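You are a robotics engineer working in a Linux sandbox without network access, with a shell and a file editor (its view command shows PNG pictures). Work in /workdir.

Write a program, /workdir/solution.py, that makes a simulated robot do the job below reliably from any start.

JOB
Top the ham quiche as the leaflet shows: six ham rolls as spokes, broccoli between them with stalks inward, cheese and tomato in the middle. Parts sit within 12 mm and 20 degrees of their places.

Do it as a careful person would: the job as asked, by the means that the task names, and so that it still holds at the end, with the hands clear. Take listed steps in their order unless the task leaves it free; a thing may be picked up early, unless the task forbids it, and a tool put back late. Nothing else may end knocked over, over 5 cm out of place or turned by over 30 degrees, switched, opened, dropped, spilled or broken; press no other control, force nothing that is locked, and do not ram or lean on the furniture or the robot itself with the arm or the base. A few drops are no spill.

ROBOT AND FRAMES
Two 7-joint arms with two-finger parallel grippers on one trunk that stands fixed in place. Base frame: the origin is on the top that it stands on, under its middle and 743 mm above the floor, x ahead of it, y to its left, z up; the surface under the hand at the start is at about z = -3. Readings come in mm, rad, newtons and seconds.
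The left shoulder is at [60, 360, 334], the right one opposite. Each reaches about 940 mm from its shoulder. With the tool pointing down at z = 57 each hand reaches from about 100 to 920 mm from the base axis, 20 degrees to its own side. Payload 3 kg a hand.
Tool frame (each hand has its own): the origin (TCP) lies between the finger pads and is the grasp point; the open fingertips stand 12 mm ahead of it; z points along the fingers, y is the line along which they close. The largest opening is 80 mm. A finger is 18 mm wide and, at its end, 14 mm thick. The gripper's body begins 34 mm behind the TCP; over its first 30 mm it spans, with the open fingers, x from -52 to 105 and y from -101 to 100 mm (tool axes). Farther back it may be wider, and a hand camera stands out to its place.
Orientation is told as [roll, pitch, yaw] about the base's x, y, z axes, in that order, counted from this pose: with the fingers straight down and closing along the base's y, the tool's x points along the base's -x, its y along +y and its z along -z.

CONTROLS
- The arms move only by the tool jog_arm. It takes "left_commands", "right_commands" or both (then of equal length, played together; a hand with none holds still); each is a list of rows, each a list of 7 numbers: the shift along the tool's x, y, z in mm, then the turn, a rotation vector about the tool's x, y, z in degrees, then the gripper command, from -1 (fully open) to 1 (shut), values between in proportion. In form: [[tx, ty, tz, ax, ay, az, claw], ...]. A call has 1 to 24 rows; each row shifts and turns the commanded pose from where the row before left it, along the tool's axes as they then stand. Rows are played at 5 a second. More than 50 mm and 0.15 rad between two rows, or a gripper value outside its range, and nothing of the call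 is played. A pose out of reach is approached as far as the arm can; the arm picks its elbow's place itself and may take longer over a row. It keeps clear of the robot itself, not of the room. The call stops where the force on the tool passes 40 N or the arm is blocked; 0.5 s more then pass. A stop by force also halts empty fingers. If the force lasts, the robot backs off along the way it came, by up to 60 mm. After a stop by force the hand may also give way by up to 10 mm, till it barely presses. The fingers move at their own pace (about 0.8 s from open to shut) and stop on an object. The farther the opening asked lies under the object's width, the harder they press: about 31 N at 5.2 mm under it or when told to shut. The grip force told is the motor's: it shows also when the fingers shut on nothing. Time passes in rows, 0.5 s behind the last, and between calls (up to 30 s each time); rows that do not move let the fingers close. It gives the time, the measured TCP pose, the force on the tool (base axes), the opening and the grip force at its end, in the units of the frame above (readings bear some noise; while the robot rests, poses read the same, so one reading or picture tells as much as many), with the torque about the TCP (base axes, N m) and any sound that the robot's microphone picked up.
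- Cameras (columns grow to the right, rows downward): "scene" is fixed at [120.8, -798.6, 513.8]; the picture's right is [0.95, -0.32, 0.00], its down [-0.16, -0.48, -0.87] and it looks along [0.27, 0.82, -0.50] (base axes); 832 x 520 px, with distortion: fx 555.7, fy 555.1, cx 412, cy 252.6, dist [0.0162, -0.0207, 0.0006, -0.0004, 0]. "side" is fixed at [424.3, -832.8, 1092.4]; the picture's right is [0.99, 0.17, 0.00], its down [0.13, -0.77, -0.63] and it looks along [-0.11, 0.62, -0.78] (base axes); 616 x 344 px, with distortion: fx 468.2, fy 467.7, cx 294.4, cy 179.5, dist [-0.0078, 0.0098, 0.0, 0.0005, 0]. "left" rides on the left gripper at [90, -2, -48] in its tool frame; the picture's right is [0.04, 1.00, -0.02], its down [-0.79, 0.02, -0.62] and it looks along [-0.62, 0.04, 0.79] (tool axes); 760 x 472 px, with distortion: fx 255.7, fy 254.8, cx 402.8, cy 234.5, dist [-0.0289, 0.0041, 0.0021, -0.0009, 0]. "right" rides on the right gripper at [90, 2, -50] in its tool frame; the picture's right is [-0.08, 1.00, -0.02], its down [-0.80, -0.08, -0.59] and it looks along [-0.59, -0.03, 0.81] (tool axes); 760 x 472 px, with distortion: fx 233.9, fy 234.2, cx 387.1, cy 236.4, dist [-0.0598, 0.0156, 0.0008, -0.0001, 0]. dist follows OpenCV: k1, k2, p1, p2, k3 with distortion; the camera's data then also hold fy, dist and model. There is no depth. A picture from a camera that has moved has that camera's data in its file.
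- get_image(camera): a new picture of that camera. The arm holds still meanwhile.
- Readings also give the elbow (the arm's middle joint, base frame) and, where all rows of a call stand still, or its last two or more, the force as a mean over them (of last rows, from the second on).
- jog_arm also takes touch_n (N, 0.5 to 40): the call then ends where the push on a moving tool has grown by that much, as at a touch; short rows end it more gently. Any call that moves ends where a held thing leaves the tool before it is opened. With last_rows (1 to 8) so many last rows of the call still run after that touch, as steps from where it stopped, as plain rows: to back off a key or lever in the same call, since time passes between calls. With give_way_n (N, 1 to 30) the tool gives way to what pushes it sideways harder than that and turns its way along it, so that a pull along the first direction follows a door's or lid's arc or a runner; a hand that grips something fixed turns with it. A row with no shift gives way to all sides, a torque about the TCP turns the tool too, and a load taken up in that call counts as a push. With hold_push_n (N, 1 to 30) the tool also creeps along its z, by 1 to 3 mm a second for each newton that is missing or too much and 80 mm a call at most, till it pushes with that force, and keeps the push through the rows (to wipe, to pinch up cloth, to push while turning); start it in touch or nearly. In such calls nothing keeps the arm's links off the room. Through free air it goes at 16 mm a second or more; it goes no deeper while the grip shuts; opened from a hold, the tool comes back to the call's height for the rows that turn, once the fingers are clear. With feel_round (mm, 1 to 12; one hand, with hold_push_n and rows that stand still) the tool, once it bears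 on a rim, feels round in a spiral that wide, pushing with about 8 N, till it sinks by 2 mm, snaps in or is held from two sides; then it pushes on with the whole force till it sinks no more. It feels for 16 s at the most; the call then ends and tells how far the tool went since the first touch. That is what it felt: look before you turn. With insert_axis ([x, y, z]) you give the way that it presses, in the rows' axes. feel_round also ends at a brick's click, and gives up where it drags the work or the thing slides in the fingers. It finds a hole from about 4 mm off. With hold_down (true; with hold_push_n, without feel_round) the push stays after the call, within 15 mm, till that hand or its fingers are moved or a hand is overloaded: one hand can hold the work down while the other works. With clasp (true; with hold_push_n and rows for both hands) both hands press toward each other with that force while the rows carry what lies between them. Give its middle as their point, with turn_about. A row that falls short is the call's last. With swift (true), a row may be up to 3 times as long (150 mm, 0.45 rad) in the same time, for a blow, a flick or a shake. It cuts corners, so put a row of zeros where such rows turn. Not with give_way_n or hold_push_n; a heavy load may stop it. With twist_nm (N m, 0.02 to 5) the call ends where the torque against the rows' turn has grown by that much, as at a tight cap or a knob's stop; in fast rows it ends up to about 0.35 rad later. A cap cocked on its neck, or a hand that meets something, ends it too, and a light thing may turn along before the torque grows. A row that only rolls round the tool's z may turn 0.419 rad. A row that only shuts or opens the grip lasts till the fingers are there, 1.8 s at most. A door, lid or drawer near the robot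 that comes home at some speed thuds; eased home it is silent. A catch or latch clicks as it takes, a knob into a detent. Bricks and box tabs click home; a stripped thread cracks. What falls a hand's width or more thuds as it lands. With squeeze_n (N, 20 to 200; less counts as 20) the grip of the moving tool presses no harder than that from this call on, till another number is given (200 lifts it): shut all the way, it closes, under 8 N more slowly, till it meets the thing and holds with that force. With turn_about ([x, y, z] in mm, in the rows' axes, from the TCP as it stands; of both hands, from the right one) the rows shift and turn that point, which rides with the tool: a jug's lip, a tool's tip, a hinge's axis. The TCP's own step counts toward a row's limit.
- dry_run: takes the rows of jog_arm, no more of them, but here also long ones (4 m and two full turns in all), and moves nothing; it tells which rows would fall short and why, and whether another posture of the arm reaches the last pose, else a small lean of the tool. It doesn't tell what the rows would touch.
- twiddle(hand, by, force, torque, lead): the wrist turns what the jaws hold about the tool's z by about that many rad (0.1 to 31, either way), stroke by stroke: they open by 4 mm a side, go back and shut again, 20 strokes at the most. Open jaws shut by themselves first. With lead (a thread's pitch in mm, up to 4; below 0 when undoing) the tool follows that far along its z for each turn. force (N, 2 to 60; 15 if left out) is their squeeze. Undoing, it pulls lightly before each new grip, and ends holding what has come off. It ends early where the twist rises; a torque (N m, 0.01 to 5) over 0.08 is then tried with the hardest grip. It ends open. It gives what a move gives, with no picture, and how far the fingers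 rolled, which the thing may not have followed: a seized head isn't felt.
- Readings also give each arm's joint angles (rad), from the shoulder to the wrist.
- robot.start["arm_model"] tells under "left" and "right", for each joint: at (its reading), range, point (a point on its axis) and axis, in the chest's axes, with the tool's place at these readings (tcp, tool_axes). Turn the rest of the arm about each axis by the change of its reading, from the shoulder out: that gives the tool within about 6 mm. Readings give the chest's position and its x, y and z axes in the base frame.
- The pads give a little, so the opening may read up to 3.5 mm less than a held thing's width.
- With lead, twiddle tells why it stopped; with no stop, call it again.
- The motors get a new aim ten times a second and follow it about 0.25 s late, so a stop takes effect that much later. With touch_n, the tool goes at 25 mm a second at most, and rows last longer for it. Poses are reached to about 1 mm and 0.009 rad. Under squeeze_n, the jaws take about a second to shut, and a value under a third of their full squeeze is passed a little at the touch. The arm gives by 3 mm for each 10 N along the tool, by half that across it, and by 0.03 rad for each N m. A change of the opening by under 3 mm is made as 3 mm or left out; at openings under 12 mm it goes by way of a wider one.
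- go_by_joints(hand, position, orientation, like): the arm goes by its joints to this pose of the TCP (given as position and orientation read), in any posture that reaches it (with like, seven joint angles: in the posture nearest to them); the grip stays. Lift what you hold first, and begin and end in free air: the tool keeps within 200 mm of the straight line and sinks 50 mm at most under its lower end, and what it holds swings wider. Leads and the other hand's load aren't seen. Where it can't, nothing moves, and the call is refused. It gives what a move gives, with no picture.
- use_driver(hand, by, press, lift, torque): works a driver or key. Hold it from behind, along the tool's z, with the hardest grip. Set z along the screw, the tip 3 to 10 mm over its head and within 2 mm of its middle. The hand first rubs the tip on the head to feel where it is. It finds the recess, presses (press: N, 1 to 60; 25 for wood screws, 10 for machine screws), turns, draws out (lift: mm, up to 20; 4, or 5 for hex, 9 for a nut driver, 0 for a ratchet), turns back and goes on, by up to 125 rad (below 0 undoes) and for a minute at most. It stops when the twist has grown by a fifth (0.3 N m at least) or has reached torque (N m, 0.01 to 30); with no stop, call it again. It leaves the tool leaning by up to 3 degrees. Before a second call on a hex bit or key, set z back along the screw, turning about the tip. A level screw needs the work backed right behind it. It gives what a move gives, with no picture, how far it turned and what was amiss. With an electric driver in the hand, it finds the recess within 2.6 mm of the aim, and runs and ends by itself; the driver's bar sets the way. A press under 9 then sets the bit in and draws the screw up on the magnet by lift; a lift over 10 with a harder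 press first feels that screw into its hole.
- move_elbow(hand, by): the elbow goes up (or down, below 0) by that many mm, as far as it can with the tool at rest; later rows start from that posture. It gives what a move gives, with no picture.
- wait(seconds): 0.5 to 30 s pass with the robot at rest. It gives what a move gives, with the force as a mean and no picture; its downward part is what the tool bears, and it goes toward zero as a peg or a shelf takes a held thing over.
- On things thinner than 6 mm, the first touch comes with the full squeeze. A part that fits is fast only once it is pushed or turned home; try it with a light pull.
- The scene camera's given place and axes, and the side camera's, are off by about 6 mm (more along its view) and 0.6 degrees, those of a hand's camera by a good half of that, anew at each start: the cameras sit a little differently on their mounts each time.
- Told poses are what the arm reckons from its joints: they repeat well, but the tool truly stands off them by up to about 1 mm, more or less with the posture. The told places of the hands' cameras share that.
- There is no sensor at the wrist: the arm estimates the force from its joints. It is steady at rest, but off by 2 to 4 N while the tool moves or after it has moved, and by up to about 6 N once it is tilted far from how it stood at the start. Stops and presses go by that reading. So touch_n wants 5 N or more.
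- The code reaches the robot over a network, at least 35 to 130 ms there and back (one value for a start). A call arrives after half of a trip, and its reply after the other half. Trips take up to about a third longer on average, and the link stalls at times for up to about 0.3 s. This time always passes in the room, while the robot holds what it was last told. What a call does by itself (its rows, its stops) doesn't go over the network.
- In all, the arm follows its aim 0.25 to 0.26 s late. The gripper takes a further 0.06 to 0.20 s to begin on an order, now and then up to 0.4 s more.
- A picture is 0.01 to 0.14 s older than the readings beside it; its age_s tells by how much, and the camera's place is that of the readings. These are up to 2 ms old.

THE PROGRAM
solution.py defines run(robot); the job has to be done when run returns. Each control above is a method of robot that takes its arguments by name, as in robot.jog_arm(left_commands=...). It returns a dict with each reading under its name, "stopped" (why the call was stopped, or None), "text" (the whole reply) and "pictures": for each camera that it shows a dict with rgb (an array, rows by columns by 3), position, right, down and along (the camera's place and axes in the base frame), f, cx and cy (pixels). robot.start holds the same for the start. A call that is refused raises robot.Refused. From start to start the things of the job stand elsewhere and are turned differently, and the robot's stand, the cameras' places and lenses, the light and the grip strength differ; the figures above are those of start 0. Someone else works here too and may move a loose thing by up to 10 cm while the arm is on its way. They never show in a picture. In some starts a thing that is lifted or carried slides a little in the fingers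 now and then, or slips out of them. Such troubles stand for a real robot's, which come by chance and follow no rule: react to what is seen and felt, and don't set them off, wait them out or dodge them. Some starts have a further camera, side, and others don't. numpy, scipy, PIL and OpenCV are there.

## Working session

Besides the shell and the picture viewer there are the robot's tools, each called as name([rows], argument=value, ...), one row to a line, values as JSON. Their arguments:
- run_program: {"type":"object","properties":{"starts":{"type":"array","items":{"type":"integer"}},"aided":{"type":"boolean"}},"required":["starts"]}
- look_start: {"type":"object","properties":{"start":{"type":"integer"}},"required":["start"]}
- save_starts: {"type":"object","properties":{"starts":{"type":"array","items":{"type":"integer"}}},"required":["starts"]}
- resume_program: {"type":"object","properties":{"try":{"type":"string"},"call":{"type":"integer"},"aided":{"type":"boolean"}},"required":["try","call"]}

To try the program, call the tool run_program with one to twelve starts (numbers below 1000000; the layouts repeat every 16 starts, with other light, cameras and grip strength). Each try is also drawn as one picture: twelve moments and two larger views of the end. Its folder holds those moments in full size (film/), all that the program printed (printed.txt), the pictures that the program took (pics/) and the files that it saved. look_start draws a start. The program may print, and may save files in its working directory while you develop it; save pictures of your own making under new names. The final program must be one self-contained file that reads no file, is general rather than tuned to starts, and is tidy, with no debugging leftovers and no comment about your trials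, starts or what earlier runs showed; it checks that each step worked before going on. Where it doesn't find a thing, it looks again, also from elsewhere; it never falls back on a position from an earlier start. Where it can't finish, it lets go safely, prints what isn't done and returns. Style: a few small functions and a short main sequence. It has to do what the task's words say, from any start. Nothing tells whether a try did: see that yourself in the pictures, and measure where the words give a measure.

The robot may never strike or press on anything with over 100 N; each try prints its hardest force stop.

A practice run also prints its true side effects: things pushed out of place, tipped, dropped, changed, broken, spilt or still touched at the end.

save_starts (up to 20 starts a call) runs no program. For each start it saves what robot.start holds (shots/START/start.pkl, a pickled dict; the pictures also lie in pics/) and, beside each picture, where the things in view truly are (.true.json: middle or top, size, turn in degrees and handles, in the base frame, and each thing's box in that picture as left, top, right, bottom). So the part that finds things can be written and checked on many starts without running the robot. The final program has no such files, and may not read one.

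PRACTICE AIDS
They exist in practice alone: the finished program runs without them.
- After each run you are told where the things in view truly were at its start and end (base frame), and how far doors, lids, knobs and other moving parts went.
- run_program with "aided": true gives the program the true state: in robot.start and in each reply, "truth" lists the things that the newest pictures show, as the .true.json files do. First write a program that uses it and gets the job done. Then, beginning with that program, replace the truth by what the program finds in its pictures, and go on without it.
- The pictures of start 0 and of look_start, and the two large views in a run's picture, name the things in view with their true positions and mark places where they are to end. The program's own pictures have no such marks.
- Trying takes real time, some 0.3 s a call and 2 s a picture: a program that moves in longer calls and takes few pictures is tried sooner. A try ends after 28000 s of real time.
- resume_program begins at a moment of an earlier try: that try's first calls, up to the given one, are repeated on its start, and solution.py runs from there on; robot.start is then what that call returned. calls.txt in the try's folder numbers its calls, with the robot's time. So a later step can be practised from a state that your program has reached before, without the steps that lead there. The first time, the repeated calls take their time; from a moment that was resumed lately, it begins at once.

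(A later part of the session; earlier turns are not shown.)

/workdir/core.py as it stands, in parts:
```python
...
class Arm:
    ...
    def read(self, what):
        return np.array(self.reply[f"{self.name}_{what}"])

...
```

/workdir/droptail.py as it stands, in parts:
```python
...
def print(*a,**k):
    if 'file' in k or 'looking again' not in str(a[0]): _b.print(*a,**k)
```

```bash
cd /workdir && sed -n 720,1130p core.py
```

```text
def room_for(hold, part, obstacles):
    tips = part.at[2] - part.kind.level + hold.lift
    return room(hand_pose(hold, part), hold.grip.width, obstacles[obstacles[:, 2] > tips - 1])


def holds(scene, arm, part, most_risk):
    """The holds for which there is room, each with that room, the least risky first."""
    obstacles, found = scene.obstacles(part.at, part), []
    overhang = part.at[2] - part.kind.level - scene.ground(part.surface()).min()
    lifts = [5] if part.kind is HAM else np.arange(5, 2 - np.clip(overhang, 0, 8), -2.5)
    for hold in map(Hold._make, product(part.kind.grips, (0, 180), PITCHES, lifts, (0, 3, -3, 6, -6))):
        pose, depth = hand_pose(hold, part), bite(hold, part)
        if depth > 1.3 and scene.allows(arm, pose) and (free := room_for(hold, part, obstacles)) > -2:
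            step = np.ptp(scene.ground(pose[:3] + np.outer([-.5, .5], hold.grip.width * axes(pose)[:, 1])))
            repeats = sum(3 * (old.grip == hold.grip) + (old[1:3] == hold[1:3]) for old in arm.tried)
            awkward = abs(hold.pitch) / 15 + abs(hold.ahead) / 8 + abs(arm.twist(pose)) / 200
            tight = 40 / (free + 3) + 20 * (free < 1.5 and part not in scene.laid)
            found.append((hold.grip.risk + awkward + 8 / depth + step / 2 + tight + repeats, hold, free))
    return [(hold, free) for risk, hold, free in sorted(found) if risk < most_risk]


def set_downs(scene, arm, hold, sites):
    """The hand's poses that put the held part on one of the sites, each with its room, the best first.

    Where the fingers do not fit between the neighbours, they stay just above them.
    """
    found = []
    for target, obstacles in sites:
        for turn in range(0, 360, max(target.kind.period, 30)):
            if not scene.allows(arm, hand_pose(hold, replace(target, yaw=target.yaw + turn))):
                continue
            for height in 1, 4, 7, 10, 13, 15:
                goal = replace(target, at=target.at + [0, 0, height], yaw=target.yaw + turn)
                if (free := room_for(hold, goal, obstacles)) > 3:
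                    pose = hand_pose(hold, goal)
                    awkward = (abs(arm.twist(pose)) + 2 * apart(goal.at, scene.middle)) / 100
                    found.append((15 / free + height / 2 + awkward - 5 * target.score, pose, free))
                    break
    return [(pose, free) for _, pose, free in sorted(found, key=lambda entry: entry[0])]


def stopovers(scene, arms, part):
    """The resting spots. The more upright an arm can take the part on from one to an open place, the more it scores."""
    sites, spots = scene.sites(scene.open_places(part.kind), part), scene.resting_spots(part)
    for score, pitch in enumerate((40, 20, 0), 1):
        plain = [Hold(grip, flip, pitch, 5, 0) for grip in part.kind.grips if not grip.risk for flip in (0, 180)]
        onward = [(arm, hold) for arm, hold in product(arms, plain) if set_downs(scene, arm, hold, sites)]
        for spot in spots:
            if any(scene.allows(arm, hand_pose(hold, spot)) for arm, hold in onward):
                spot.score = score
    return spots


def pushes(scene, arm, dish, goal):
    """The hand's first and last poses that slide a dish to goal: the plate from inside, the board from behind."""
    way = bearing(dish.at, goal)
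    out, height = (90, 27) if dish.kind is PLATE else (turned(dish.surface() - dish.at, -way)[:, 0].min() - 11, 17)
    for pitch, flip in product((0, 15, 30), (0, 180)):
        start, end = (np.array([*(at + turned([out - gap, 0, 0], way))[:2], scene.table + height, way + flip, pitch])
                      for at, gap in ((dish.at, 14), (goal, 0)))
        if scene.allows(arm, start) and scene.allows(arm, end) and room(start, 24, scene.obstacles(start[:3])) > 1.5:
            yield start, end


def nudges(scene, arm, part):
    """The hand's first and last poses that draw a hemmed-in floret aside, with the fingers astride its stalk."""
    def crown_room(shift):
        moved = replace(part, at=part.at + shift)
        return min(room_for(Hold(part.kind.grips[0], 0, 0, 2.5, 0), moved, obstacles), 12)

    obstacles = scene.obstacles(part.at, part)
    astride = [hand_pose(hold, part) for hold, _ in holds(scene, arm, part, np.inf) if hold.grip is STALK]
    shifts = sorted(turned(np.outer([20, -20, 30, -30, 40, -40], [0, 1, 0]), part.yaw), key=crown_room, reverse=True)
    for shift, start in product(shifts, astride[:8]):
        way = np.linspace(start, start + np.r_[shift, 0, 0], 5)
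        if crown_room(shift) > max(crown_room(0), 2) + 4 and all(room(pose, 9, obstacles) > 1 for pose in way):
            yield start, way[-1]


def sweeps(scene, arm, floret):
    """The hand's first and last poses that tip an upended floret over, but pass above one that lies flat."""
    for pitch, flip in product((0, 20), (0, 180)):
        ends = [hand_pose(Hold(Grip(along, 0, 0, 0), flip, pitch, 23, 0), floret) for along in (32, -12)]
        if all(scene.allows(arm, pose) for pose in ends):
            yield ends


# ---------------------------------------------------------------- the job

# x, y toward the arm's own side, pitch
SURVEY = ((340, 280, 8), (340, 480, 8), (230, 560, 28), (260, 450, 30),
          (260, 240, 30), (250, 120, 34), (270, -30, 28), (340, 70, 8))


class Cook:
    def __init__(self, robot):
        self.arms = [Arm(robot, name) for name in FEET]
        self.arm = None     # the one at work; the other is parked
        self.scene = Scene()
        self.stale = []     # the arms whose sides need a new survey
        self.stands = {}    # where a dish stood before each push
        self.swept = []     # the florets that were taken for upended

    def way_to(self, goal):
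        return self.scene.route(self.arm, self.arm.pose, goal)

    def untwist(self):
        """Takes the hand home, or as near as it gets, and puts the elbow on top there."""
        for _ in range(3):
            with suppress(OutOfReach):
                self.arm.move(*self.way_to(self.arm.home))
                break
        self.arm.straighten(self.arm.home + [0, 0, 90, 0, 0])

    def travel(self, goal):
        if not self.arm.reaches(self.arm.steps(self.way_to(goal))):
            self.untwist()
        self.arm.move(*self.way_to(goal))

    def use(self, arm):
        """Has this arm at work, in a good posture, and the other one parked."""
        if self.arm and abs(self.arm.read("joint angles")[2]) > .6:
            self.untwist()
        if self.arm and arm is not self.arm:
            self.travel(self.arm.ready)
            self.arm.move(self.arm.parked)
        if arm and arm is not self.arm:
            arm.straighten(arm.ready)
        self.arm = arm

    def arm_beside(self, point):
        return min(self.arms, key=lambda arm: apart(point, arm.foot))

    def nearest_arms(self, point):
        return sorted(self.arms, key=lambda arm: apart(point, arm.foot) - 150 * (arm is self.arm))

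    def facing_quiche(self, distance, yaw, pitch):
        """The pose in which the hand's camera has the quiche in the clear part of its picture."""
        pose = np.array([*self.scene.middle, yaw, pitch])
        pose[:3] -= axes(pose) @ [90 - .47 * distance, 0, .88 * distance - 49]
        return pose

    def survey_pictures(self):
        """Pictures of this arm's side of the table, from lower down if a part was missed, and of its dishes."""
        arm, scene = self.arm, self.scene
        arm.opening = 80
        pictures = arm.tour([x, y * arm.side, 275 if scene.missed else 320, 0, pitch] for x, y, pitch in SURVEY)
        scene.find_dishes(arm.views(pictures), arm.side)
        dishes = sorted((dish.at for dish in scene.dishes.values() if dish.at[1] * arm.side > 0),
                        key=lambda at: abs(at[1]))
        return pictures + arm.tour([x + 80, y + aside * arm.side, 320, 0, 0]
                                   for x, y, _ in dishes for aside in (-70, 70))

    def calibrate_camera(self, pictures):
        """Adds pictures of the quiche and of what stands behind it. Returns the points that all of them show."""
        arm = self.arm
        behind = [[330, self.scene.middle[1] + y * arm.side, 330, 0, -25] for y in (-120, -20, 80)]
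        about = [self.facing_quiche(distance, -yaw * arm.side, pitch)
                 for distance, yaw, pitch in ((230, -50, 0), (200, 100, 0), (260, 170, 5), (210, 0, 27))]
        arm.mount, points = calibrate(pictures + arm.tour(behind + about))
        return points

    def set_up(self):
        """Calibrates both hands' cameras and finds the table's height, the dishes, the parts and the leaflet."""
        scene, pictures, clouds = self.scene, {}, {}
        for arm in self.arms:
            arm.move([*arm.pose[:2], 400, 0, 0])
        for arm in self.arms:
            arm.move(arm.ready, arm.parked)
        for arm in 2 * self.arms:
            if arm not in clouds:
                self.use(arm)
                pictures[arm] = self.survey_pictures()
                if QUICHE in scene.dishes:
                    clouds[arm] = self.calibrate_camera(pictures[arm])
        if len(clouds) < 2:
            raise Trouble("no quiche in sight")
        scene.take_heights(list(clouds.values()))
        for arm in self.arms:
            scene.take_stock(arm.views(pictures[arm]), arm.side)

    def survey(self, arm):
        self.use(arm)
        self.travel(arm.ready)
        self.scene.take_stock(arm.views(self.survey_pictures()), arm.side)

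    def inspect(self):
        arm, pose = self.arm, self.facing_quiche(210, 0, 27)
        if norm(arm.pose - arm.unwound(pose)) > 5:
            self.travel(pose)
            arm.set_jaws(80)
        view = arm.look()
        self.scene.find_laid(view)
        for floret in self.scene.upended(view):
            if self.tip_over(floret):
                raise Trouble("a floret seemed to stand on its crown")
        if self.scene.astray():
            sides = [self.facing_quiche(230, 0, 20) + [28, y, 0, 0, 0] for y in (-65, 65)]
            self.scene.take_levels([view, *arm.views(arm.tour(sides))])

    def rise(self):
        """Lifts the hand gently; where the robot itself is in the way, slantwise away from it."""
        arm = self.arm
        try:
            arm.move(self.scene.above(arm.pose), step=13)
        except OutOfReach:
            away = turned([30, 0, 0], bearing(self.arm_beside(arm.pose).foot, arm.pose))
            arm.move(self.scene.above(arm.pose) + np.r_[away, 0, 0], step=13)

    def let_go(self, gap):
        if self.arm.holds():
            self.arm.set_jaws(self.arm.read("grip_width") + 1 + gap)
        self.rise()

    def confirm(self, part):
        """The loose part as it shows from close by."""
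        fit = self.arm.look().refit(part)
        if fit.score < .62 * part.score or not fit.near(part, 7, 15 * len(self.arm.tried)):
            raise Trouble(f"the {part.kind.name} is not where it was")
        return replace(fit, at=(fit.at + part.at) / 2)

    def pick(self, move):
        """Takes hold of the part. A second try is less strict, as the part may lie tilted or on its edge."""
        arm, part, width = self.arm, move.part, move.hold.grip.width
        arm.opening = width + np.clip(move.pick_room, 5, 14)
        self.travel(hand_pose(move.hold, part))
        arm.lower(hand_pose(move.hold, part if part in self.scene.laid else self.confirm(part)), slack=2.5)
        arm.pinch(width, part.kind.squeeze)
        if not arm.holds() or abs(arm.read("grip_width") + 2 - width) > (4 if len(arm.tried) == 1 else 12):
            raise Trouble(f"the fingers got no proper hold of the {part.kind.name}")

    def put(self, move):
        """Carries the held part over and lowers it; if that fails, sets it aside."""
        arm, scene, origin = self.arm, self.scene, self.arm.pose
        try:
            self.rise()
            self.travel(move.place)
            if apart(move.place, scene.middle) < 100:
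                scene.check_quiche(arm.look())
            if not arm.holds():
                raise Trouble(f"the {move.part.kind.name} slipped out")
            arm.lower(move.place, slack=9)
        except Trouble:
            if arm.holds():
                self.set_aside(move, origin)
            raise

    def set_aside(self, move, origin):
        """Lowers the held part onto a free spot of its dish, or else to where it came from."""
        arm, scene = self.arm, self.scene
        ends = set_downs(scene, arm, move.hold, scene.sites(stopovers(scene, self.arms, move.part), move.part))
        rest = next((pose for pose, _ in ends[:10] if arm.reaches(scene.approach(arm, arm.pose, pose))), origin)
        self.stale = [self.arm_beside(rest)]
        self.travel(rest)
        arm.lower(rest, slack=30)

    def plan(self, arm, part, targets, most_risk):
        """A Move of the part to one of the targets that this arm, put to work, can make; or None."""
        scene, out_of_reach = self.scene, set()
        options = holds(scene, arm, part, most_risk)
        sites = scene.sites(targets, part) if options else []
        for hold, pick_room in options:
            pick, posture = hand_pose(hold, part), (hold.grip.turn, hold.flip, hold.pitch, hold.ahead > 0)
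            if posture not in out_of_reach and (ends := set_downs(scene, arm, hold, sites)[:10]):
                self.use(arm)
                way = scene.approach(arm, arm.pose, pick)
                for place, place_room in ends if arm.reaches(way) else ():
                    if arm.reaches(way + scene.approach(arm, pick, place)):
                        return Move(part, hold, pick_room, place, place_room)
                out_of_reach.add(posture)
        return None

    def find_move(self, kind, most_risk, stopover):
        for part in self.scene.spare(kind):
            targets = stopovers(self.scene, self.arms, part) if stopover else self.scene.open_places(kind)
            for arm in self.nearest_arms(part.at):
                if not self.scene.covered(part) and (move := self.plan(arm, part, targets, most_risk)):
                    return move
        return None

    def transfer(self, kind, most_risk, stopover=False):
        """Moves a spare part of kind to an open place, or to a stopover on its dish. False if no arm can."""
        if not (move := self.find_move(kind, most_risk, stopover)):
            return False
        self.arm.tried.append(move.hold)
        self.stale = [self.arm_beside(move.part.at)]
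        try:
            self.pick(move)
            self.scene.sighted = [part for part in self.scene.sighted if part is not move.part]
            self.put(move)
        finally:
            self.let_go(np.clip(move.place_room, 4, 10))
        self.arm.tried = []
        self.stale = [self.arm_beside(move.place)] if apart(move.place, self.scene.middle) > 100 else []
        return True

    def stroke(self, arm, thing, start, end, opening):
        """Pushes the thing along with the fingertips. False if the arm cannot get there."""
        self.use(arm)
        if not arm.reaches([*self.scene.approach(arm, arm.pose, start), end]):
            return False
        self.stale, arm.opening = [self.arm_beside(thing.at)], opening
        self.travel(start)
        arm.lower(start, slack=1.5)
        arm.move(end, step=4, touch_n=12)
        arm.move(end + .1 * (start - end))
        return True

    def slide(self, dish, goals):
        """Pushes the dish to the first of the goals that an arm can get it to. False if there is none."""
        return any(self.stroke(arm, dish, *ends, opening=24) for goal, arm in product(goals, self.nearest_arms(dish.at))
                   for ends in pushes(self.scene, arm, dish, goal))

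    def nudge(self, kind):
        parts = [part for part in self.scene.spare(kind) if STALK in kind.grips and not self.scene.covered(part)]
        return any(self.stroke(arm, part, *ends, opening=15) for part in parts for arm in self.nearest_arms(part.at)
                   for ends in nudges(self.scene, arm, part))

    def tip_over(self, floret):
        """Sweeps over the floret, unless an earlier sweep has left it as it was."""
        if any(apart(floret.at, old.at) < 4 for old in self.swept):
            return False
        self.swept.append(floret)
        return any(self.stroke(self.arm, floret, *ends, opening=4) for ends in sweeps(self.scene, self.arm, floret))

    def make_way(self, kind):
        """Slides a dish away from a part that it hides or keeps the hand from."""
        if not (dish := self.scene.dishes.get(DISH[kind])):
            return False
        self.stands.setdefault(dish.kind, []).append(dish.at)
        return self.slide(dish, self.scene.slide_goals(dish, kind, self.stands[dish.kind]))

    def put_back(self, kind, stand):
        """Pushes a dish that was slid far back to where it stood."""
        for _ in range(4):
            dish = self.scene.dishes[kind]
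            if apart(dish.at, stand) < LEEWAY + 2:
                return
            self.slide(dish, stand + turned([[0, 0, 0], [25, 0, 0]], bearing(stand, dish.at)))
            self.survey(self.arm_beside(stand))
        raise Trouble(f"the {kind.name} could not be pushed back")

    def step(self, kind):
        """The least risky step toward filling the places of kind. False if none is left to try."""
        return (any(self.transfer(kind, most_risk) for most_risk in (7.5, 10, 14))
                or self.transfer(kind, 14, stopover=True) or self.make_way(kind) or self.nudge(kind)
                or any(self.transfer(kind, *way) for way in product((30, STALK.risk, np.inf), (False, True))))

    def complete(self, kind):
        """Fills the places of kind. After trouble, or with nothing left to try, it looks things over anew."""
        for _ in range(3 * kind.count + 7):
            try:
                while self.stale:
                    self.survey(self.stale.pop(0))
                self.inspect()
                if not self.scene.open_places(kind):
                    return True
                if self.step(kind):
                    self.scene.missed = None
                elif self.scene.missed is kind:
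                    break
                else:
                    self.scene.missed, self.stale = kind, self.nearest_arms(self.arm.foot)
            except (Trouble, self.arm.robot.Refused) as trouble:
                print(f"{kind.name}: {trouble}; looking again")
                self.stale = self.stale or [self.arm_beside(self.scene.middle)]
        return not self.scene.open_places(kind)


def top_quiche(cook):
    try:
        cook.set_up()
        # The second round puts right what was nudged in the first.
        unfinished = next((kind for kind in 2 * ORDER if not cook.complete(kind)), None)
        for kind, stands in cook.stands.items():
            cook.put_back(kind, stands[0])
        if unfinished:
            raise Trouble(f"a {unfinished.name} could not be put in its place, and the later steps were left out")
    finally:
        cook.use(None)


def run(robot):
    try:
        top_quiche(Cook(robot))
        print("The quiche is topped.")
    except (Trouble, robot.Refused) as trouble:
        print(f"Not done: {trouble}")
```

```bash
cd /workdir; cat devtail.py; cat sl.sh; cat tr.py
```

```text
# ======== development logging only ========
import pickle as _pk, time as _time, traceback as _tb
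_log=open('log.txt','w'); _dry=open('dry.txt','w'); _SN={}; _D=[]; _S={'truth':None,'clock':0,'tag':'','dry':'every row','n':0}
def P(*a): print('%5.0f'%_S['clock'],*a,file=_log,flush=True)
def print_(*a): P('PRINT',*a)
def _r(x,n=1): return np.round(np.array(x,float),n).tolist()
def _t(p): return '%s%s%.0f(%.2f)'%('B' if p.kind is BOARD else p.kind.name[0],str(_r(p.at)).replace(' ',''),p.yaw,p.score)
def _wrap(c,n,before=None,after=None):
    f=getattr(c,n)
    def g(*a,**k):
        if before: before(*a,**k)
        try: r=f(*a,**k)
        except Trouble as e:
            if not hasattr(e,'seen'): e.seen=1; P('TROUBLE in',n,str(e)[:70],(_r(a[1][-1],0),_r(a[0].pose,0),_r(a[0].read('joint angles'),2),a[0].reply['text'].split('elbow')[-1].split('\n')[1][:200]) if 'short' in str(e) else '')
            raise
        if after: after(r,*a,**k)
        return r
    setattr(c,n,g)
class _Robot:
    def __init__(s,r): s.r=r; s.start=r.start; s.Refused=r.Refused; s.dry=0; s.n=0
    def __getattr__(s,n):
        def call(**k):
            r=getattr(s.r,n)(**k); s.n+=1; _S['clock']=r.get('clock',_S['clock']) or _S['clock']; _S['n']=s.n
            if n=='dry_run':
                s.dry+=1; _S['dry']=r['text']
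                if 'every row is in reach' not in r['text']: print(s.n,len(list(k.values())[0]),_S.get('way'),r['text'][:400].replace('\n',' '),file=_dry,flush=True)
            if n=='get_image':
                _S['truth']=r.get('truth'); p=dict(r['pictures'][k['camera']]); p['rgb']=cv2.imencode('.jpg',p['rgb'],[cv2.IMWRITE_JPEG_QUALITY,97,cv2.IMWRITE_JPEG_SAMPLING_FACTOR,cv2.IMWRITE_JPEG_SAMPLING_FACTOR_444])[1]
                _D.append(dict(arm=k['camera'],tag=_S['tag'],pic=p,truth=_S['truth'],clock=_S['clock']))
            if n=='jog_arm' and 'sound' in r['text'].lower(): P('SOUND',[l for l in r['text'].split('\n') if 'sound' in l.lower()])
            return r
        return call
def _tag(t): return lambda *a,**k:_S.update(tag=t)
def _laid(r,sc,v):
    o=[]
    for p in sc.laid:
        q=min(sc.places(p.kind),key=lambda q:apart(q.at,p.at)); e=turned(p.at-q.at,-q.yaw)
        o.append('%s%.0f:%.1f,%.1f,%.0f(%.2f)'%(p.kind.name[0],q.yaw,e[0],e[1],wrap(p.yaw-q.yaw,p.kind.period),p.score))
    P('laid',_r(sc.middle[:2]),*o)
_wrap(Cook,'survey_pictures',_tag('survey'),lambda *a:_S.update(tag='calib')); _wrap(Cook,'inspect',_tag('inspect')); _wrap(Cook,'put',_tag('put'))
_wrap(Cook,'pick',lambda c,m:(_S.update(tag='pick'),P('MOVE call',_S['n'],c.arm.name,_t(m.part),tuple(m.hold.grip)[:2],tuple(_r(m.hold[1:])),'room %.1f'%m.pick_room,'->',_r(m.place,0),'room %.1f'%m.place_room)),
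      lambda r,c,m:P('  grip',c.arm.opening,c.arm.read('grip_width'),c.arm.read('grip_force')))
_wrap(Scene,'find_laid',None,_laid)
_wrap(Scene,'find_loose',None,lambda r,sc,v,side:P('loose',side,*[_t(p) for p in list(sc.dishes.values())+sc.loose if p.at[1]*side>0]))
_wrap(Arm,'lower',None,lambda r,a,pose,**k:P('  low',_r(pose),'err',_r(a.read('position')-pose[:3]),'F',_r(a.read('wrist_force')),'w',a.read('grip_width'),a.read('grip_force'),'J',_r(a.read('joint angles'))))
_wrap(Arm,'straighten',lambda a,p:_S.update(j=(_r(a.read('joint angles')),_S['clock'])),lambda r,a,p:P('  straight',*_S['j'],_r(a.read('joint angles')),a.reply['stopped'])); _wrap(Arm,'jog'); _wrap(Cook,'slide',lambda c,d,g:P('SLIDE call',_S['n'],_t(d),len(g),'goals',_r(g[:1])),lambda r,*a:P('slid',r))
_wrap(Cook,'set_up',None,lambda r,c:P('set up call',_S['n'],'table %.1f'%c.scene.table,'tall',len(c.scene.tall),[_r(a.mount) for a in c.arms]))
def _snap(c,*a):
    sc=c.scene; f=lambda L:[(p.kind.name,p.at.tolist(),float(p.yaw),float(p.score)) for p in L]
    _SN[_S.get('n',0)]=dict(dishes=f(sc.dishes.values()),loose=f(sc.loose),laid=f(sc.laid),phase=float(sc.phase),stands={k.name:_r(v) for k,v in c.stands.items()},glimpsed=f(sc.glimpsed),arm=c.arm.name,opening=c.arm.opening)
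_wrap(Cook,'step',_snap)
_wrap(Cook,'untwist',lambda c:P('UNTWIST',c.arm.name,_r(c.arm.pose,0),'holds' if c.arm.holds() else '',_r(c.arm.read('joint angles')),_S['way'][2],_S['dry'][22:130]) if 'every row' not in _S['dry'] else None)
def _lagged(r,a,poses,**k):
    e=np.degrees(Rotation.from_matrix((Rotation.from_euler('xyz',a.read('orientation')).as_matrix()*[-1,1,-1]).T@a.axes).magnitude())
    if e>2.5 or 'out of reach' in a.reply['text']: P('LAG %.1f'%e,len(poses),_r(a.read('position')-a.pose[:3]),[l[:150] for l in a.reply['text'].split('\n') if 'out of reach' in l])
_wrap(Arm,'jog',None,_lagged)
_wrap(Cook,'stroke',None,lambda r,c,a,t,s,e,**k:P('STROKE',r,a.name,_t(t),_r(s,0),_r(e[:2],0)))
_wrap(Scene,'take_levels',None,lambda r,sc,v:P('LEVELS',len(v),*[_t(p) for p in sc.astray()]))
_wrap(Arm,'reaches',lambda a,w:_S.update(way=(a.name,_r(w[min(8,len(w)-1)],0),_r(w[-1],0))))
_plan=Cook.plan
def plan(c,arm,part,targets,risk):
    d=arm.robot.dry; t=_time.process_time(); m=_plan(c,arm,part,targets,risk)
    if (not m and arm.robot.dry>d) or arm.robot.dry-d>4 or (m and risk>8): P('plan',arm.name,_t(part),len(targets),'targets risk',risk,bool(m),arm.robot.dry-d,'dry %.0fs'%(_time.process_time()-t),'' if m else _S['dry'][22:90])
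    return m
Cook.plan=plan
_run=run; _init=Cook.__init__
def _keep(c,r): _init(c,r); _S['cook']=c
Cook.__init__=_keep
def run(robot):
    t=_time.time()
    try: _run(_Robot(robot))
    except Exception: P(_tb.format_exc()); raise
    finally:
        c=_S['cook']; P('END real %.0fs cpu %.0fs'%(_time.time()-t,_time.process_time()))
        _pk.dump(dict(D=_D,mount={a.name:a.mount for a in c.arms},table=c.scene.table,tall=c.scene.tall,snaps=_SN),open('dev.pkl','wb'))
#!/bin/bash
# sl.sh run from to [width]: compact log between robot times
awk -v a=$2 -v b=$3 '$1+0>=a && $1+0<=b' runs/$1/log.txt | grep -v -e straight -e '^ *[0-9]* laid' -e 'slid False' -e ' 0 goals' -e 'STROKE False' | sed -E 's/stopped in (row [0-9]+) \(.*\): the force on the tool.*/\1 touch/; s/\.0\b//g; s/, /,/g; s/ J \[.*//; s/TROUBLE in (pick|jog) the//; s/MOVE call //; s/err \[[^]]*\] //' | cut -c1-${4:-130}
# python3 tr.py <run prefix>: each trouble with the move before and after
import sys,glob,re
c=lambda l:re.sub(r'\.0\b','',re.sub(r' J \[.*|err \[[^]]*\] |MOVE call \d+ |; looking again|stopped in |\((left|right) hand\): the|PRINT','',l)).replace(', ',',').strip()
for f in sorted(glob.glob(f'runs/{sys.argv[1]}*/log.txt')):
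    L=[l for l in open(f) if re.search('MOVE|TROUBLE|STROKE True|UNTW|LAG| low | grip ',l)]
    for i,l in enumerate(L):
        if 'TROUBLE' in l and not (i+1<len(L) and ' low ' in L[i+1] and 'changed by' in l):
            b=[m for m in L[:i] if 'MOVE' in m][-1:]; a=[m for m in L[i:] if 'MOVE' in m or 'STROKE' in m][:1]
            print(f[14:17],*[c(x).split(' ->')[0] for x in b],'|',c(l).replace('TROUBLE in ','')[:70],'|',*[c(x).split(') (')[0][:60] for x in a])
```

```bash
cd /workdir && ls runs/066_start324 runs/066_start307; cat runs/066_start324/printed.txt | tail -20 | cut -c1-300; ./sl.sh 066_start324 0 700 150 | grep -v -e loose -e plan
```

```text
runs/066_start307:
calls.txt
dev.pkl
dry.txt
film
film.png
log.txt
pics
printed.txt
solution.py

runs/066_start324:
calls.txt
dev.pkl
dry.txt
film
film.png
log.txt
pics
printed.txt
solution.py
cheese round: the quiche is not where it was; looking again
broccoli floret: the broccoli floret is not where it was; looking again
The quiche is topped.
  124 set up call 121 table -5.2 tall 1811 [[-3,-1.5,1.3,-0,-0.1,0.4],[-0.8,-0.1,1.2,0.2,0,0.2]]
  158 TROUBLE in find_laid the quiche is not where it was 
  234 182 right c[311.3,-431.5,7.8]0(0.90) (0,90) (180,30,0,0) room 4.8 -> [321,-21,38,468,30] room 12.4
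  244   low [311.1,-431.4,16.7,270,30] F [-1.1,2.6,0.5] w 46.9 0.2
  245   grip 39 41.2 8.6
  262   low [320.6,-20.7,37.7,468,30] F [1.1,-1.6,-0.5] w 41.2 8
  272 205 right b[286.8,343.3,7.3]104(0.64) (5.5,0) (0,0,2.5,-3) room 13.6 -> [300,42,37,108,0] room 7.4
  286   low [286.2,345.7,13.9,106.2,0] F [0.5,0,0.4] w 39.9 0.1
  287   grip 0 22.4 22
  298   low [300.4,42.2,37.4,108,0] F [-1.2,0.1,-1] w 21.4 21.5
  318 229 left b[277.1,240.1,7.3]138(0.77) (5.5,0) (180,20,2.5,0) room 7.7 -> [366,31,40,228,20] room 3.1
  327   low [272.7,244.2,16.3,317.8,20] F [-0.3,2,1.2] w 34.6 0.1
  328   grip 0 22.4 21.8
  341   low [366.4,30.8,39.8,228,20] F [0,0.7,1.8] w 22.1 22.4
  352 250 left b[330.3,245.4,7.3]138(0.72) (5.5,0) (180,10,2.5,0) room 14 -> [253,-6,39,348,10] room 3.3
  364   low [326.1,249.8,15.3,314.9,10] F [-1.3,-0.7,1] w 40.9 0
  365   grip 0 22.8 21.7
  376   low [253,-5.6,38.8,348,10] F [0.6,-0.2,1.8] w 22.1 21.9
  384 270 left b[352.3,305.1,7.3]331(0.76) (5.5,0) (0,0,2.5,0) room 16.3 -> [341,-85,37,288,0] room 5.6
  391  broccoli floret is not where it was 
  454 316 right b[268.7,306.1,7.3]306(0.68) (5.5,0) (180,0,2.5,0) room 20 -> [341,-85,37,468,0] room 5.6
  466   low [272,301.5,13.9,486.6,0] F [0.4,1.2,0.7] w 40.6 0.1
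  467   grip 0 23.4 22.1
  478   low [341.5,-85.1,37.4,468,0] F [0.4,1.2,-0.3] w 22.8 21.6
  499 341 left b[380.8,482.7,3.3]296(0.71) (5.5,-10) (180,0,2.5,0) room 24.1 -> [388,-34,43,158,0] room 4.7
  509   low [383.3,477.6,9.9,465.3,0] F [-0.6,0.3,1.4] w 40.9 0.1
  510   grip 0 23.1 21.5
  529   low [387.7,-34.4,43.4,158,0] F [-0.7,0.3,1.1] w 22.4 21.9
  542 SLIDE call 362 p[311.5,290.6,18.8]0(0.69) 86 goals [[351.9,305.3,18.8]]
  554   low [382.9,316.6,21.8,20,0] F [1.9,0.3,1.6] w 23.8 0
  559 STROKE True left p[311.5,290.6,18.8]0(0.69) [383,317,22,20,0] [436,336]
  559 slid True
  611 SLIDE call 405 p[351.2,302.2,18.8]0(0.69) 9 goals [[351.9,275.9,18.8]]
  626   low [353.3,226.3,21.8,-88.4,0] F [-0.5,-0.4,1.9] w 23.8 0.1
  630 STROKE True left p[351.2,302.2,18.8]0(0.69) [353,226,22,-88,0] [354,186]
  630 slid True
```

```bash
cd /workdir && cat gr.py; ls runs | tail -80 | tr '\n' ' '; df -h /workdir | tail -1
```

```text
import re,glob,pickle,sys,numpy as np
from core import *
rows=[]
for run in sorted(sum((glob.glob(f'runs/{a}*') for a in sys.argv[2:]),[])):
    R=pickle.load(open(run+'/dev.pkl','rb')); L=open(run+'/log.txt').read().split('\n')
    for i,l in enumerate(L):
        m=re.match(r' *(\d+) MOVE call (\d+) (\w+) '+sys.argv[1]+r'\[.*?\) (\(.*?\)) (\(.*?\))',l)
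        if not m: continue
        low=None;out=None
        for k in L[i+1:i+6]:
            if ' low ' in k and low is None: low=np.array(eval(re.search(r'low (\[.*?\])',k)[1])); low[:3]+=eval(re.search(r'err (\[.*?\])',k)[1]); t=float(k.split()[0])
            elif ' grip ' in k: out=' '.join(k.split()[3:]); break
            elif 'TROUBLE in pick' in k: out='FAIL'; break
        if low is None: continue
        d=[d for d in R['D'] if d['clock']<=t and d['truth']][-1]
        T=[x for x in d['truth'] if {'b':'broc','t':'cher','c':'goat'}[sys.argv[1]] in x['name']]
        if not T: continue
        x=min(T,key=lambda x:apart(x['centre'],low))
        if apart(x['centre'],low)>30: continue
        c=np.array(x['centre'])+turned([9*(sys.argv[1]=='b'),0,0],x['yaw']); q=(c-low[:3])@axes(low)
        rows.append((abs(low[4]),f"{run[5:].replace('_start',':')} {m[2]} {m[4].replace(' ','')}{m[5].replace(' ','')} turn {wrap(low[3]-x['yaw'],180):.0f} xyz {q[0]:.1f} {q[1]:.1f} {q[2]:.1f} {out}",m[4],out))
for p,s,g,o in sorted(rows,key=lambda r:r[:2]):
    if (p>=20 or sys.argv[1]!='b' or o=='FAIL' or '8.5' in g) and '-12' not in g: print(s)
045_start209 045_start211 045_start213 045_start214 045_start216 045_start218 046_start208 046_start210 046_start211 046_start214 046_start217 047_start217 048_start220 048_start221 048_start222 048_start223 048_start225 048_start227 048_start228 048_start229 048_start231 048_start232 048_start234 048_start235 049_start231 050_start231 051_start222 052_start240 052_start242 052_start244 052_start245 052_start246 052_start247 052_start248 052_start249 052_start250 052_start253 052_start254 052_start263 053_start249 054_start245 055_start245 056_start249 057_start249 058_start249 059_start257 059_start259 059_start260 059_start261 059_start264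 059_start265 059_start266 059_start267 059_start268 059_start270 059_start271 059_start282 060_start259 061_start292 061_start293 061_start296 061_start298 061_start299 061_start308 062_start296 063_start296 064_start298 065_start293 066_start305 066_start306 066_start307 066_start309 066_start310 066_start311 066_start314 066_start315 066_start316 066_start317 066_start319 066_start324 /dev/vda        252G   18G   64G  22% /
```

```bash
cd /workdir && cat > gs.py <<'E'
import re,glob,sys,numpy as np
for run in sorted(sum((glob.glob(f'runs/{a}*') for a in sys.argv[1:]),[])):
    try: L=open(run+'/log.txt').read().split('\n')
    except: continue
    G={}
    for i,l in enumerate(L):
        m=re.match(r' *(\d+) MOVE (call \d+ )?(\w+) (\w)\[.*?\) (\(.*?\))',l)
        if m: k=m[4]+('' if m[4]!='b' else 'E' if '90' in m[5] else 'S' if '-12' in m[5] else '')+('E' if m[4]=='h' and '90' in m[5] else '')
        if ' grip ' in l and 'TROUBLE' not in l:
            try: G.setdefault(k,[]).append([float(x) for x in l.split()[2:5]])
            except: pass
    o=[]
    for k in 'b','bE','bS','c','h','t':
        if k in G:
            g=np.array(G[k]); o.append('%s %.1f/%.1f'%(k,np.median(g[:,1]),np.median(g[:,2]))+('(%.1f)'%g[:,1].min() if k=='b' else ''))
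    print(run[5:].replace('_start',':'),*o)
E
python3 gs.py 041 048 052 059 061 066
```

```text
041:208 b 24.6/20.9(23.1) bE 34.2/20.6 c 40.9/7.0 h 17.6/9.2 t 26.7/11.0
041:209 b 25.1/17.2(21.4) c 40.9/9.0 h 17.4/10.3 t 26.7/12.2
041:210 b 25.2/18.2(25.0) bE 36.0/18.4 c 41.2/6.7 h 17.8/6.8 t 27.0/9.3
041:211 b 24.8/19.6(24.6) c 41.0/7.3 h 17.6/8.5
041:212 b 24.8/17.6(24.6) bE 35.5/18.6 c 40.9/12.1 h 17.2/12.4 t 26.0/13.7
041:213 b 24.8/19.7(24.8) bE 35.1/19.2 bS 7.4/31.4 c 40.9/7.9 h 17.8/8.9 t 26.6/11.5
041:214 b 25.1/19.8(24.8) bE 35.6/18.8 c 40.6/7.8 h 17.2/11.3 t 26.1/15.2
041:215 b 25.3/19.2(24.8) c 40.9/10.1 h 17.5/10.1 t 26.2/12.6
041:216 b 24.4/17.4(22.3) bE 35.4/18.0 bS 6.7/20.6 c 40.9/10.6 h 17.2/11.1 t 26.1/12.3
041:217 b 25.2/19.1(25.0) bE 35.6/19.8 c 40.9/8.7 h 17.3/11.3 t 26.5/15.3
041:218 b 24.7/18.0(21.4) bS 7.2/21.4 c 41.0/6.7 h 17.6/9.3 t 26.4/11.9
041:219 b 24.7/17.4(23.9) bE 35.3/16.7 c 41.0/8.0 h 17.5/10.1 t 26.6/10.3
048:220 b 25.3/17.1(24.6) bE 35.5/16.8 c 40.7/8.0 h 17.3/12.4 t 25.6/13.4
048:221 b 24.0/19.9(22.8) c 41.2/6.1 h 18.0/5.7 t 27.2/8.1
048:222 b 25.1/19.8(20.8) c 41.5/5.0 h 18.0/5.9 t 27.5/7.6
048:223 b 25.0/16.8(21.3) bE 35.5/17.0 c 40.7/12.4 h 17.4/13.5 t 26.0/15.3
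048:225 b 24.8/15.8(21.6) c 40.8/5.9 h 17.6/8.0 t 27.2/8.4
048:227 b 24.9/17.9(23.6) c 41.0/9.6 h 17.3/11.9 t 26.3/12.4
048:228 b 25.2/17.9(25.1) bE 35.6/19.2 c 40.8/13.1 h 17.4/11.7 t 25.8/11.6
048:229 b 24.6/19.7(24.1) bE 34.9/18.4 c 40.6/7.1 h 17.4/12.4 t 26.0/14.8
048:231 b 24.3/16.7(24.0) c 41.0/12.2
048:232 b 24.8/18.2(24.5) bE 35.5/18.0 c 41.2/4.9 h 17.8/7.1 t 27.0/8.4
048:234 b 25.0/17.4(24.6) c 41.0/8.9 h 17.3/10.9 t 26.6/11.2
048:235 b 24.1/19.9(23.8) bE 34.6/19.7 c 41.0/7.1 h 17.6/7.7 t 26.6/9.7
052:240 b 24.8/17.1(24.0) bE 35.0/16.9 c 40.6/12.1 h 17.3/13.9 t 26.2/13.0
052:242 b 25.1/18.0(24.8) bE 35.6/17.0 c 40.8/9.0 h 17.5/10.9 t 26.7/11.3
052:244 b 25.0/18.4(25.0) bE 35.5/18.3 c 41.3/5.5 h 17.9/6.7 t 26.9/7.2
052:245 b 25.0/16.1(24.6) bE 35.5/16.6 c 41.0/5.8 h 17.6/7.8 t 26.9/8.8
052:246 b 25.0/17.2(24.8) bE 35.7/19.3 c 40.5/10.0 h 17.2/13.8 t 25.8/12.6
052:247 b 25.1/16.4(24.7) c 41.4/7.1 h 17.9/7.9 t 27.0/9.3
052:248 b 24.5/19.4(23.7) bE 35.7/20.0 c 41.1/8.8 h 17.4/12.1 t 26.1/15.3
052:249 b 25.3/17.6(24.9) bE 35.9/17.8 c 41.0/5.7 h 17.7/8.5 t 27.0/8.3
052:250
052:253 b 24.2/21.3(22.9) c 41.1/6.7 h 17.7/6.3 t 27.0/8.9
052:254 b 24.8/17.4(20.8) c 41.2/6.7 h 17.7/8.6 t 27.0/10.2
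052:263 b 24.8/19.6(24.4) c 40.8/8.1 h 17.2/8.4 t 26.4/12.5
059:257 b 25.2/18.7(21.5) c 41.0/6.7 h 17.8/7.3 t 26.5/9.9
059:259 b 24.6/18.0(23.8) c 40.6/14.1 h 17.3/13.3 t 25.4/13.1
059:260 b 25.0/18.0(25.0) c 41.0/7.7
059:261 b 24.4/18.2(23.7) bE 34.4/17.8 c 40.7/6.2 h 17.8/7.3 t 27.0/10.1
059:264 b 24.8/20.0(21.8) bE 35.6/18.1 c 40.6/14.6 h 17.1/15.1 t 25.2/11.5
059:265 b 24.9/17.9(21.8) bE 35.1/17.0 c 40.8/4.4 h 17.7/6.8 t 27.0/10.7
059:266 b 25.5/16.7(25.1) c 40.8/10.1 h 17.2/10.7 t 26.6/12.1
059:267 b 24.2/18.0(21.7) bE 35.0/17.1 c 41.2/8.4
059:268 b 25.5/17.3(24.9) bE 35.8/16.6 c 41.2/8.7 h 17.4/11.1 t 26.9/11.5
059:270 b 24.6/17.3(21.1) c 41.0/8.5 h 17.6/8.8 t 26.8/12.2
059:271 b 24.8/19.0(21.2) bE 35.4/17.8 c 41.0/9.1 h 17.7/9.3 t 26.5/11.3
059:282 b 25.1/18.0(25.0) c 40.6/10.8 h 17.3/11.1 t 26.2/12.7
061:292 b 25.2/18.2(24.8) bE 35.4/17.3 c 40.8/12.6 h 17.1/15.3 t 25.5/12.3
061:293 b 25.5/18.3(24.8) bE 35.7/17.3 c 40.6/8.7 h 17.3/12.8 t 25.2/8.8
061:296 b 24.8/16.8(21.4) bE 35.9/15.4 c 40.8/11.0 h 17.3/13.4 t 26.4/14.2
061:298 b 24.7/17.6(23.5) c 40.6/10.6 h 17.1/11.1 t 25.7/11.9
061:299 b 24.9/17.4(21.8) bE 35.3/19.1 c 41.2/8.6 h 17.5/9.2 t 26.5/10.0
061:308 b 25.0/17.3(24.5) bE 35.5/16.4 c 41.0/9.0 h 17.5/8.4 t 26.0/6.4
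066:305 b 24.6/17.9(21.1) c 40.6/9.1 h 17.5/9.7 t 26.2/12.2
066:306 b 25.0/17.1(24.8) bE 35.7/16.5 c 40.9/9.1 h 17.4/12.3 t 26.7/13.0
066:307 b 24.6/16.9(24.5) c 40.7/12.5 h 16.9/14.3
066:309 b 25.2/16.8(24.9) bE 35.7/18.2 c 40.8/6.5 h 17.6/8.2 t 26.9/11.3
066:310 b 25.0/18.3(24.5) bE 35.5/17.9 c 41.0/5.0 h 17.8/6.2 t 27.0/8.4
066:311 b 24.1/17.0(23.0) c 40.7/13.7 h 17.1/15.2 t 25.6/13.6
066:314 b 24.3/18.4(24.0) c 41.0/8.2 h 17.3/11.5 t 26.0/14.3
066:315 b 25.0/16.9(15.6) bE 36.0/15.9 c 40.9/10.6 h 17.4/12.4 t 26.4/11.6
066:316 b 25.4/16.5(24.6) bE 35.5/17.0 c 41.0/4.8 h 17.6/8.1 t 26.9/10.5
066:317 b 25.1/19.7(24.8) c 40.9/9.6
066:319 b 24.7/16.1(23.9) bE 35.3/17.6 c 41.0/8.4 h 17.5/10.6 t 26.6/12.5
066:324 b 23.0/21.9(22.4) bE 34.0/19.3 c 41.2/8.6 h 17.5/8.2 t 25.7/4.9
```

```bash
cd /workdir && cat mkresume.py; cat body_k.py; grep -n -A3 -E '^ *(208|209|210|211|212)\b' runs/066_start324/calls.txt | cut -c1-200 | head -20; grep -h -B3 -E 'grip 0.0 2[01]\.' runs/0{59,61,66}*/log.txt | grep MOVE | sed -E 's/.*\) \((.*)\) \((.*)\) room.*->.*/\1 | \2/' 
```

```text
# python3 mkresume.py run call [body.py]: solution.py that resumes from the snapshot at or before call
import sys,pickle,glob,numpy as np
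R=pickle.load(open(glob.glob(f'runs/{sys.argv[1]}*')[0]+'/dev.pkl','rb'))
n=max(k for k in R['snaps'] if k<=int(sys.argv[2])); print('resume at call',n)
s=open('core.py').read()+open('devtail.py').read()+f'''
def _restore(c):
    s={R['snaps'][n]!r}; sc=c.scene; K={{k.name:k for k in ORDER+(QUICHE,PLATE,BOARD)}}
    f=lambda L:[Thing(K[n],np.array(a),y,q) for n,a,y,q in L]
    sc.table={float(R['table'])}; sc.tall=np.array({R['tall'].round(1).tolist()}); sc.phase=s['phase']
    sc.dishes={{d.kind:d for d in f(s['dishes'])}}; sc.sighted=f(s['loose']); sc.laid=f(s['laid']); sc.glimpsed=f(s.get('glimpsed',[]))
    for k,v in s.get('stands',{{}}).items(): c.stands[K[k]]=list(np.array(v))
    for a in c.arms:
        a.mount=np.array({ {k:v.tolist() for k,v in R['mount'].items()} }[a.name])
        if a.name==s['arm']: c.arm=a; a.opening=s['opening']
Cook.set_up=_restore
'''
if len(sys.argv)>3: s+=open(sys.argv[3]).read()
open('solution.py','w').write(s)
def top_quiche(c):
    c.set_up(); P('RESULT',c.complete(KIND)); print('open',len(c.scene.open_places(KIND)))
208:208 280.8 s get_image
209:209 282.1 s jog_arm
210:210 285.9 s jog_arm
211:211 287.0 s jog_arm
212:212 289.2 s jog_arm
213-213 289.3 s dry_run
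214-214 292.6 s jog_arm
215-215 292.7 s get_image
8, 30 | 180.0, 20.0, 5.0, -3.0
5.5, -10 | 180.0, 0.0, 2.5, 6.0
5.5, 10 | 180.0, 0.0, 5.0, 6.0
5.5, -10 | 180.0, 0.0, 5.0, 6.0
8, -30 | 180.0, 20.0, 5.0, -3.0
5.5, -10 | 180.0, 0.0, 5.0, 6.0
5.5, -10 | 0.0, 0.0, 0.0, -6.0
5.5, -10 | 180.0, 0.0, 5.0, 6.0
8, 30 | 180.0, 20.0, 5.0, -3.0
```

```bash
cd /workdir && cat > solution.py <<'E'
def run(robot):
    def j(w,dz=0,**k):
        r=robot.jog_arm(right_commands=[[0,0,dz,0,0,0,1-w/40]],**k); print(w,k,r['right_grip_width'],r['right_grip_force'],r['stopped'],round(r['clock'],1))
    j(23.5,squeeze_n=20); j(23.5); j(23.5,-10); j(23.5,-20); j(23.5,20); j(23.5,9); j(35); j(35,-40)
E
```

```text
(no output)
```

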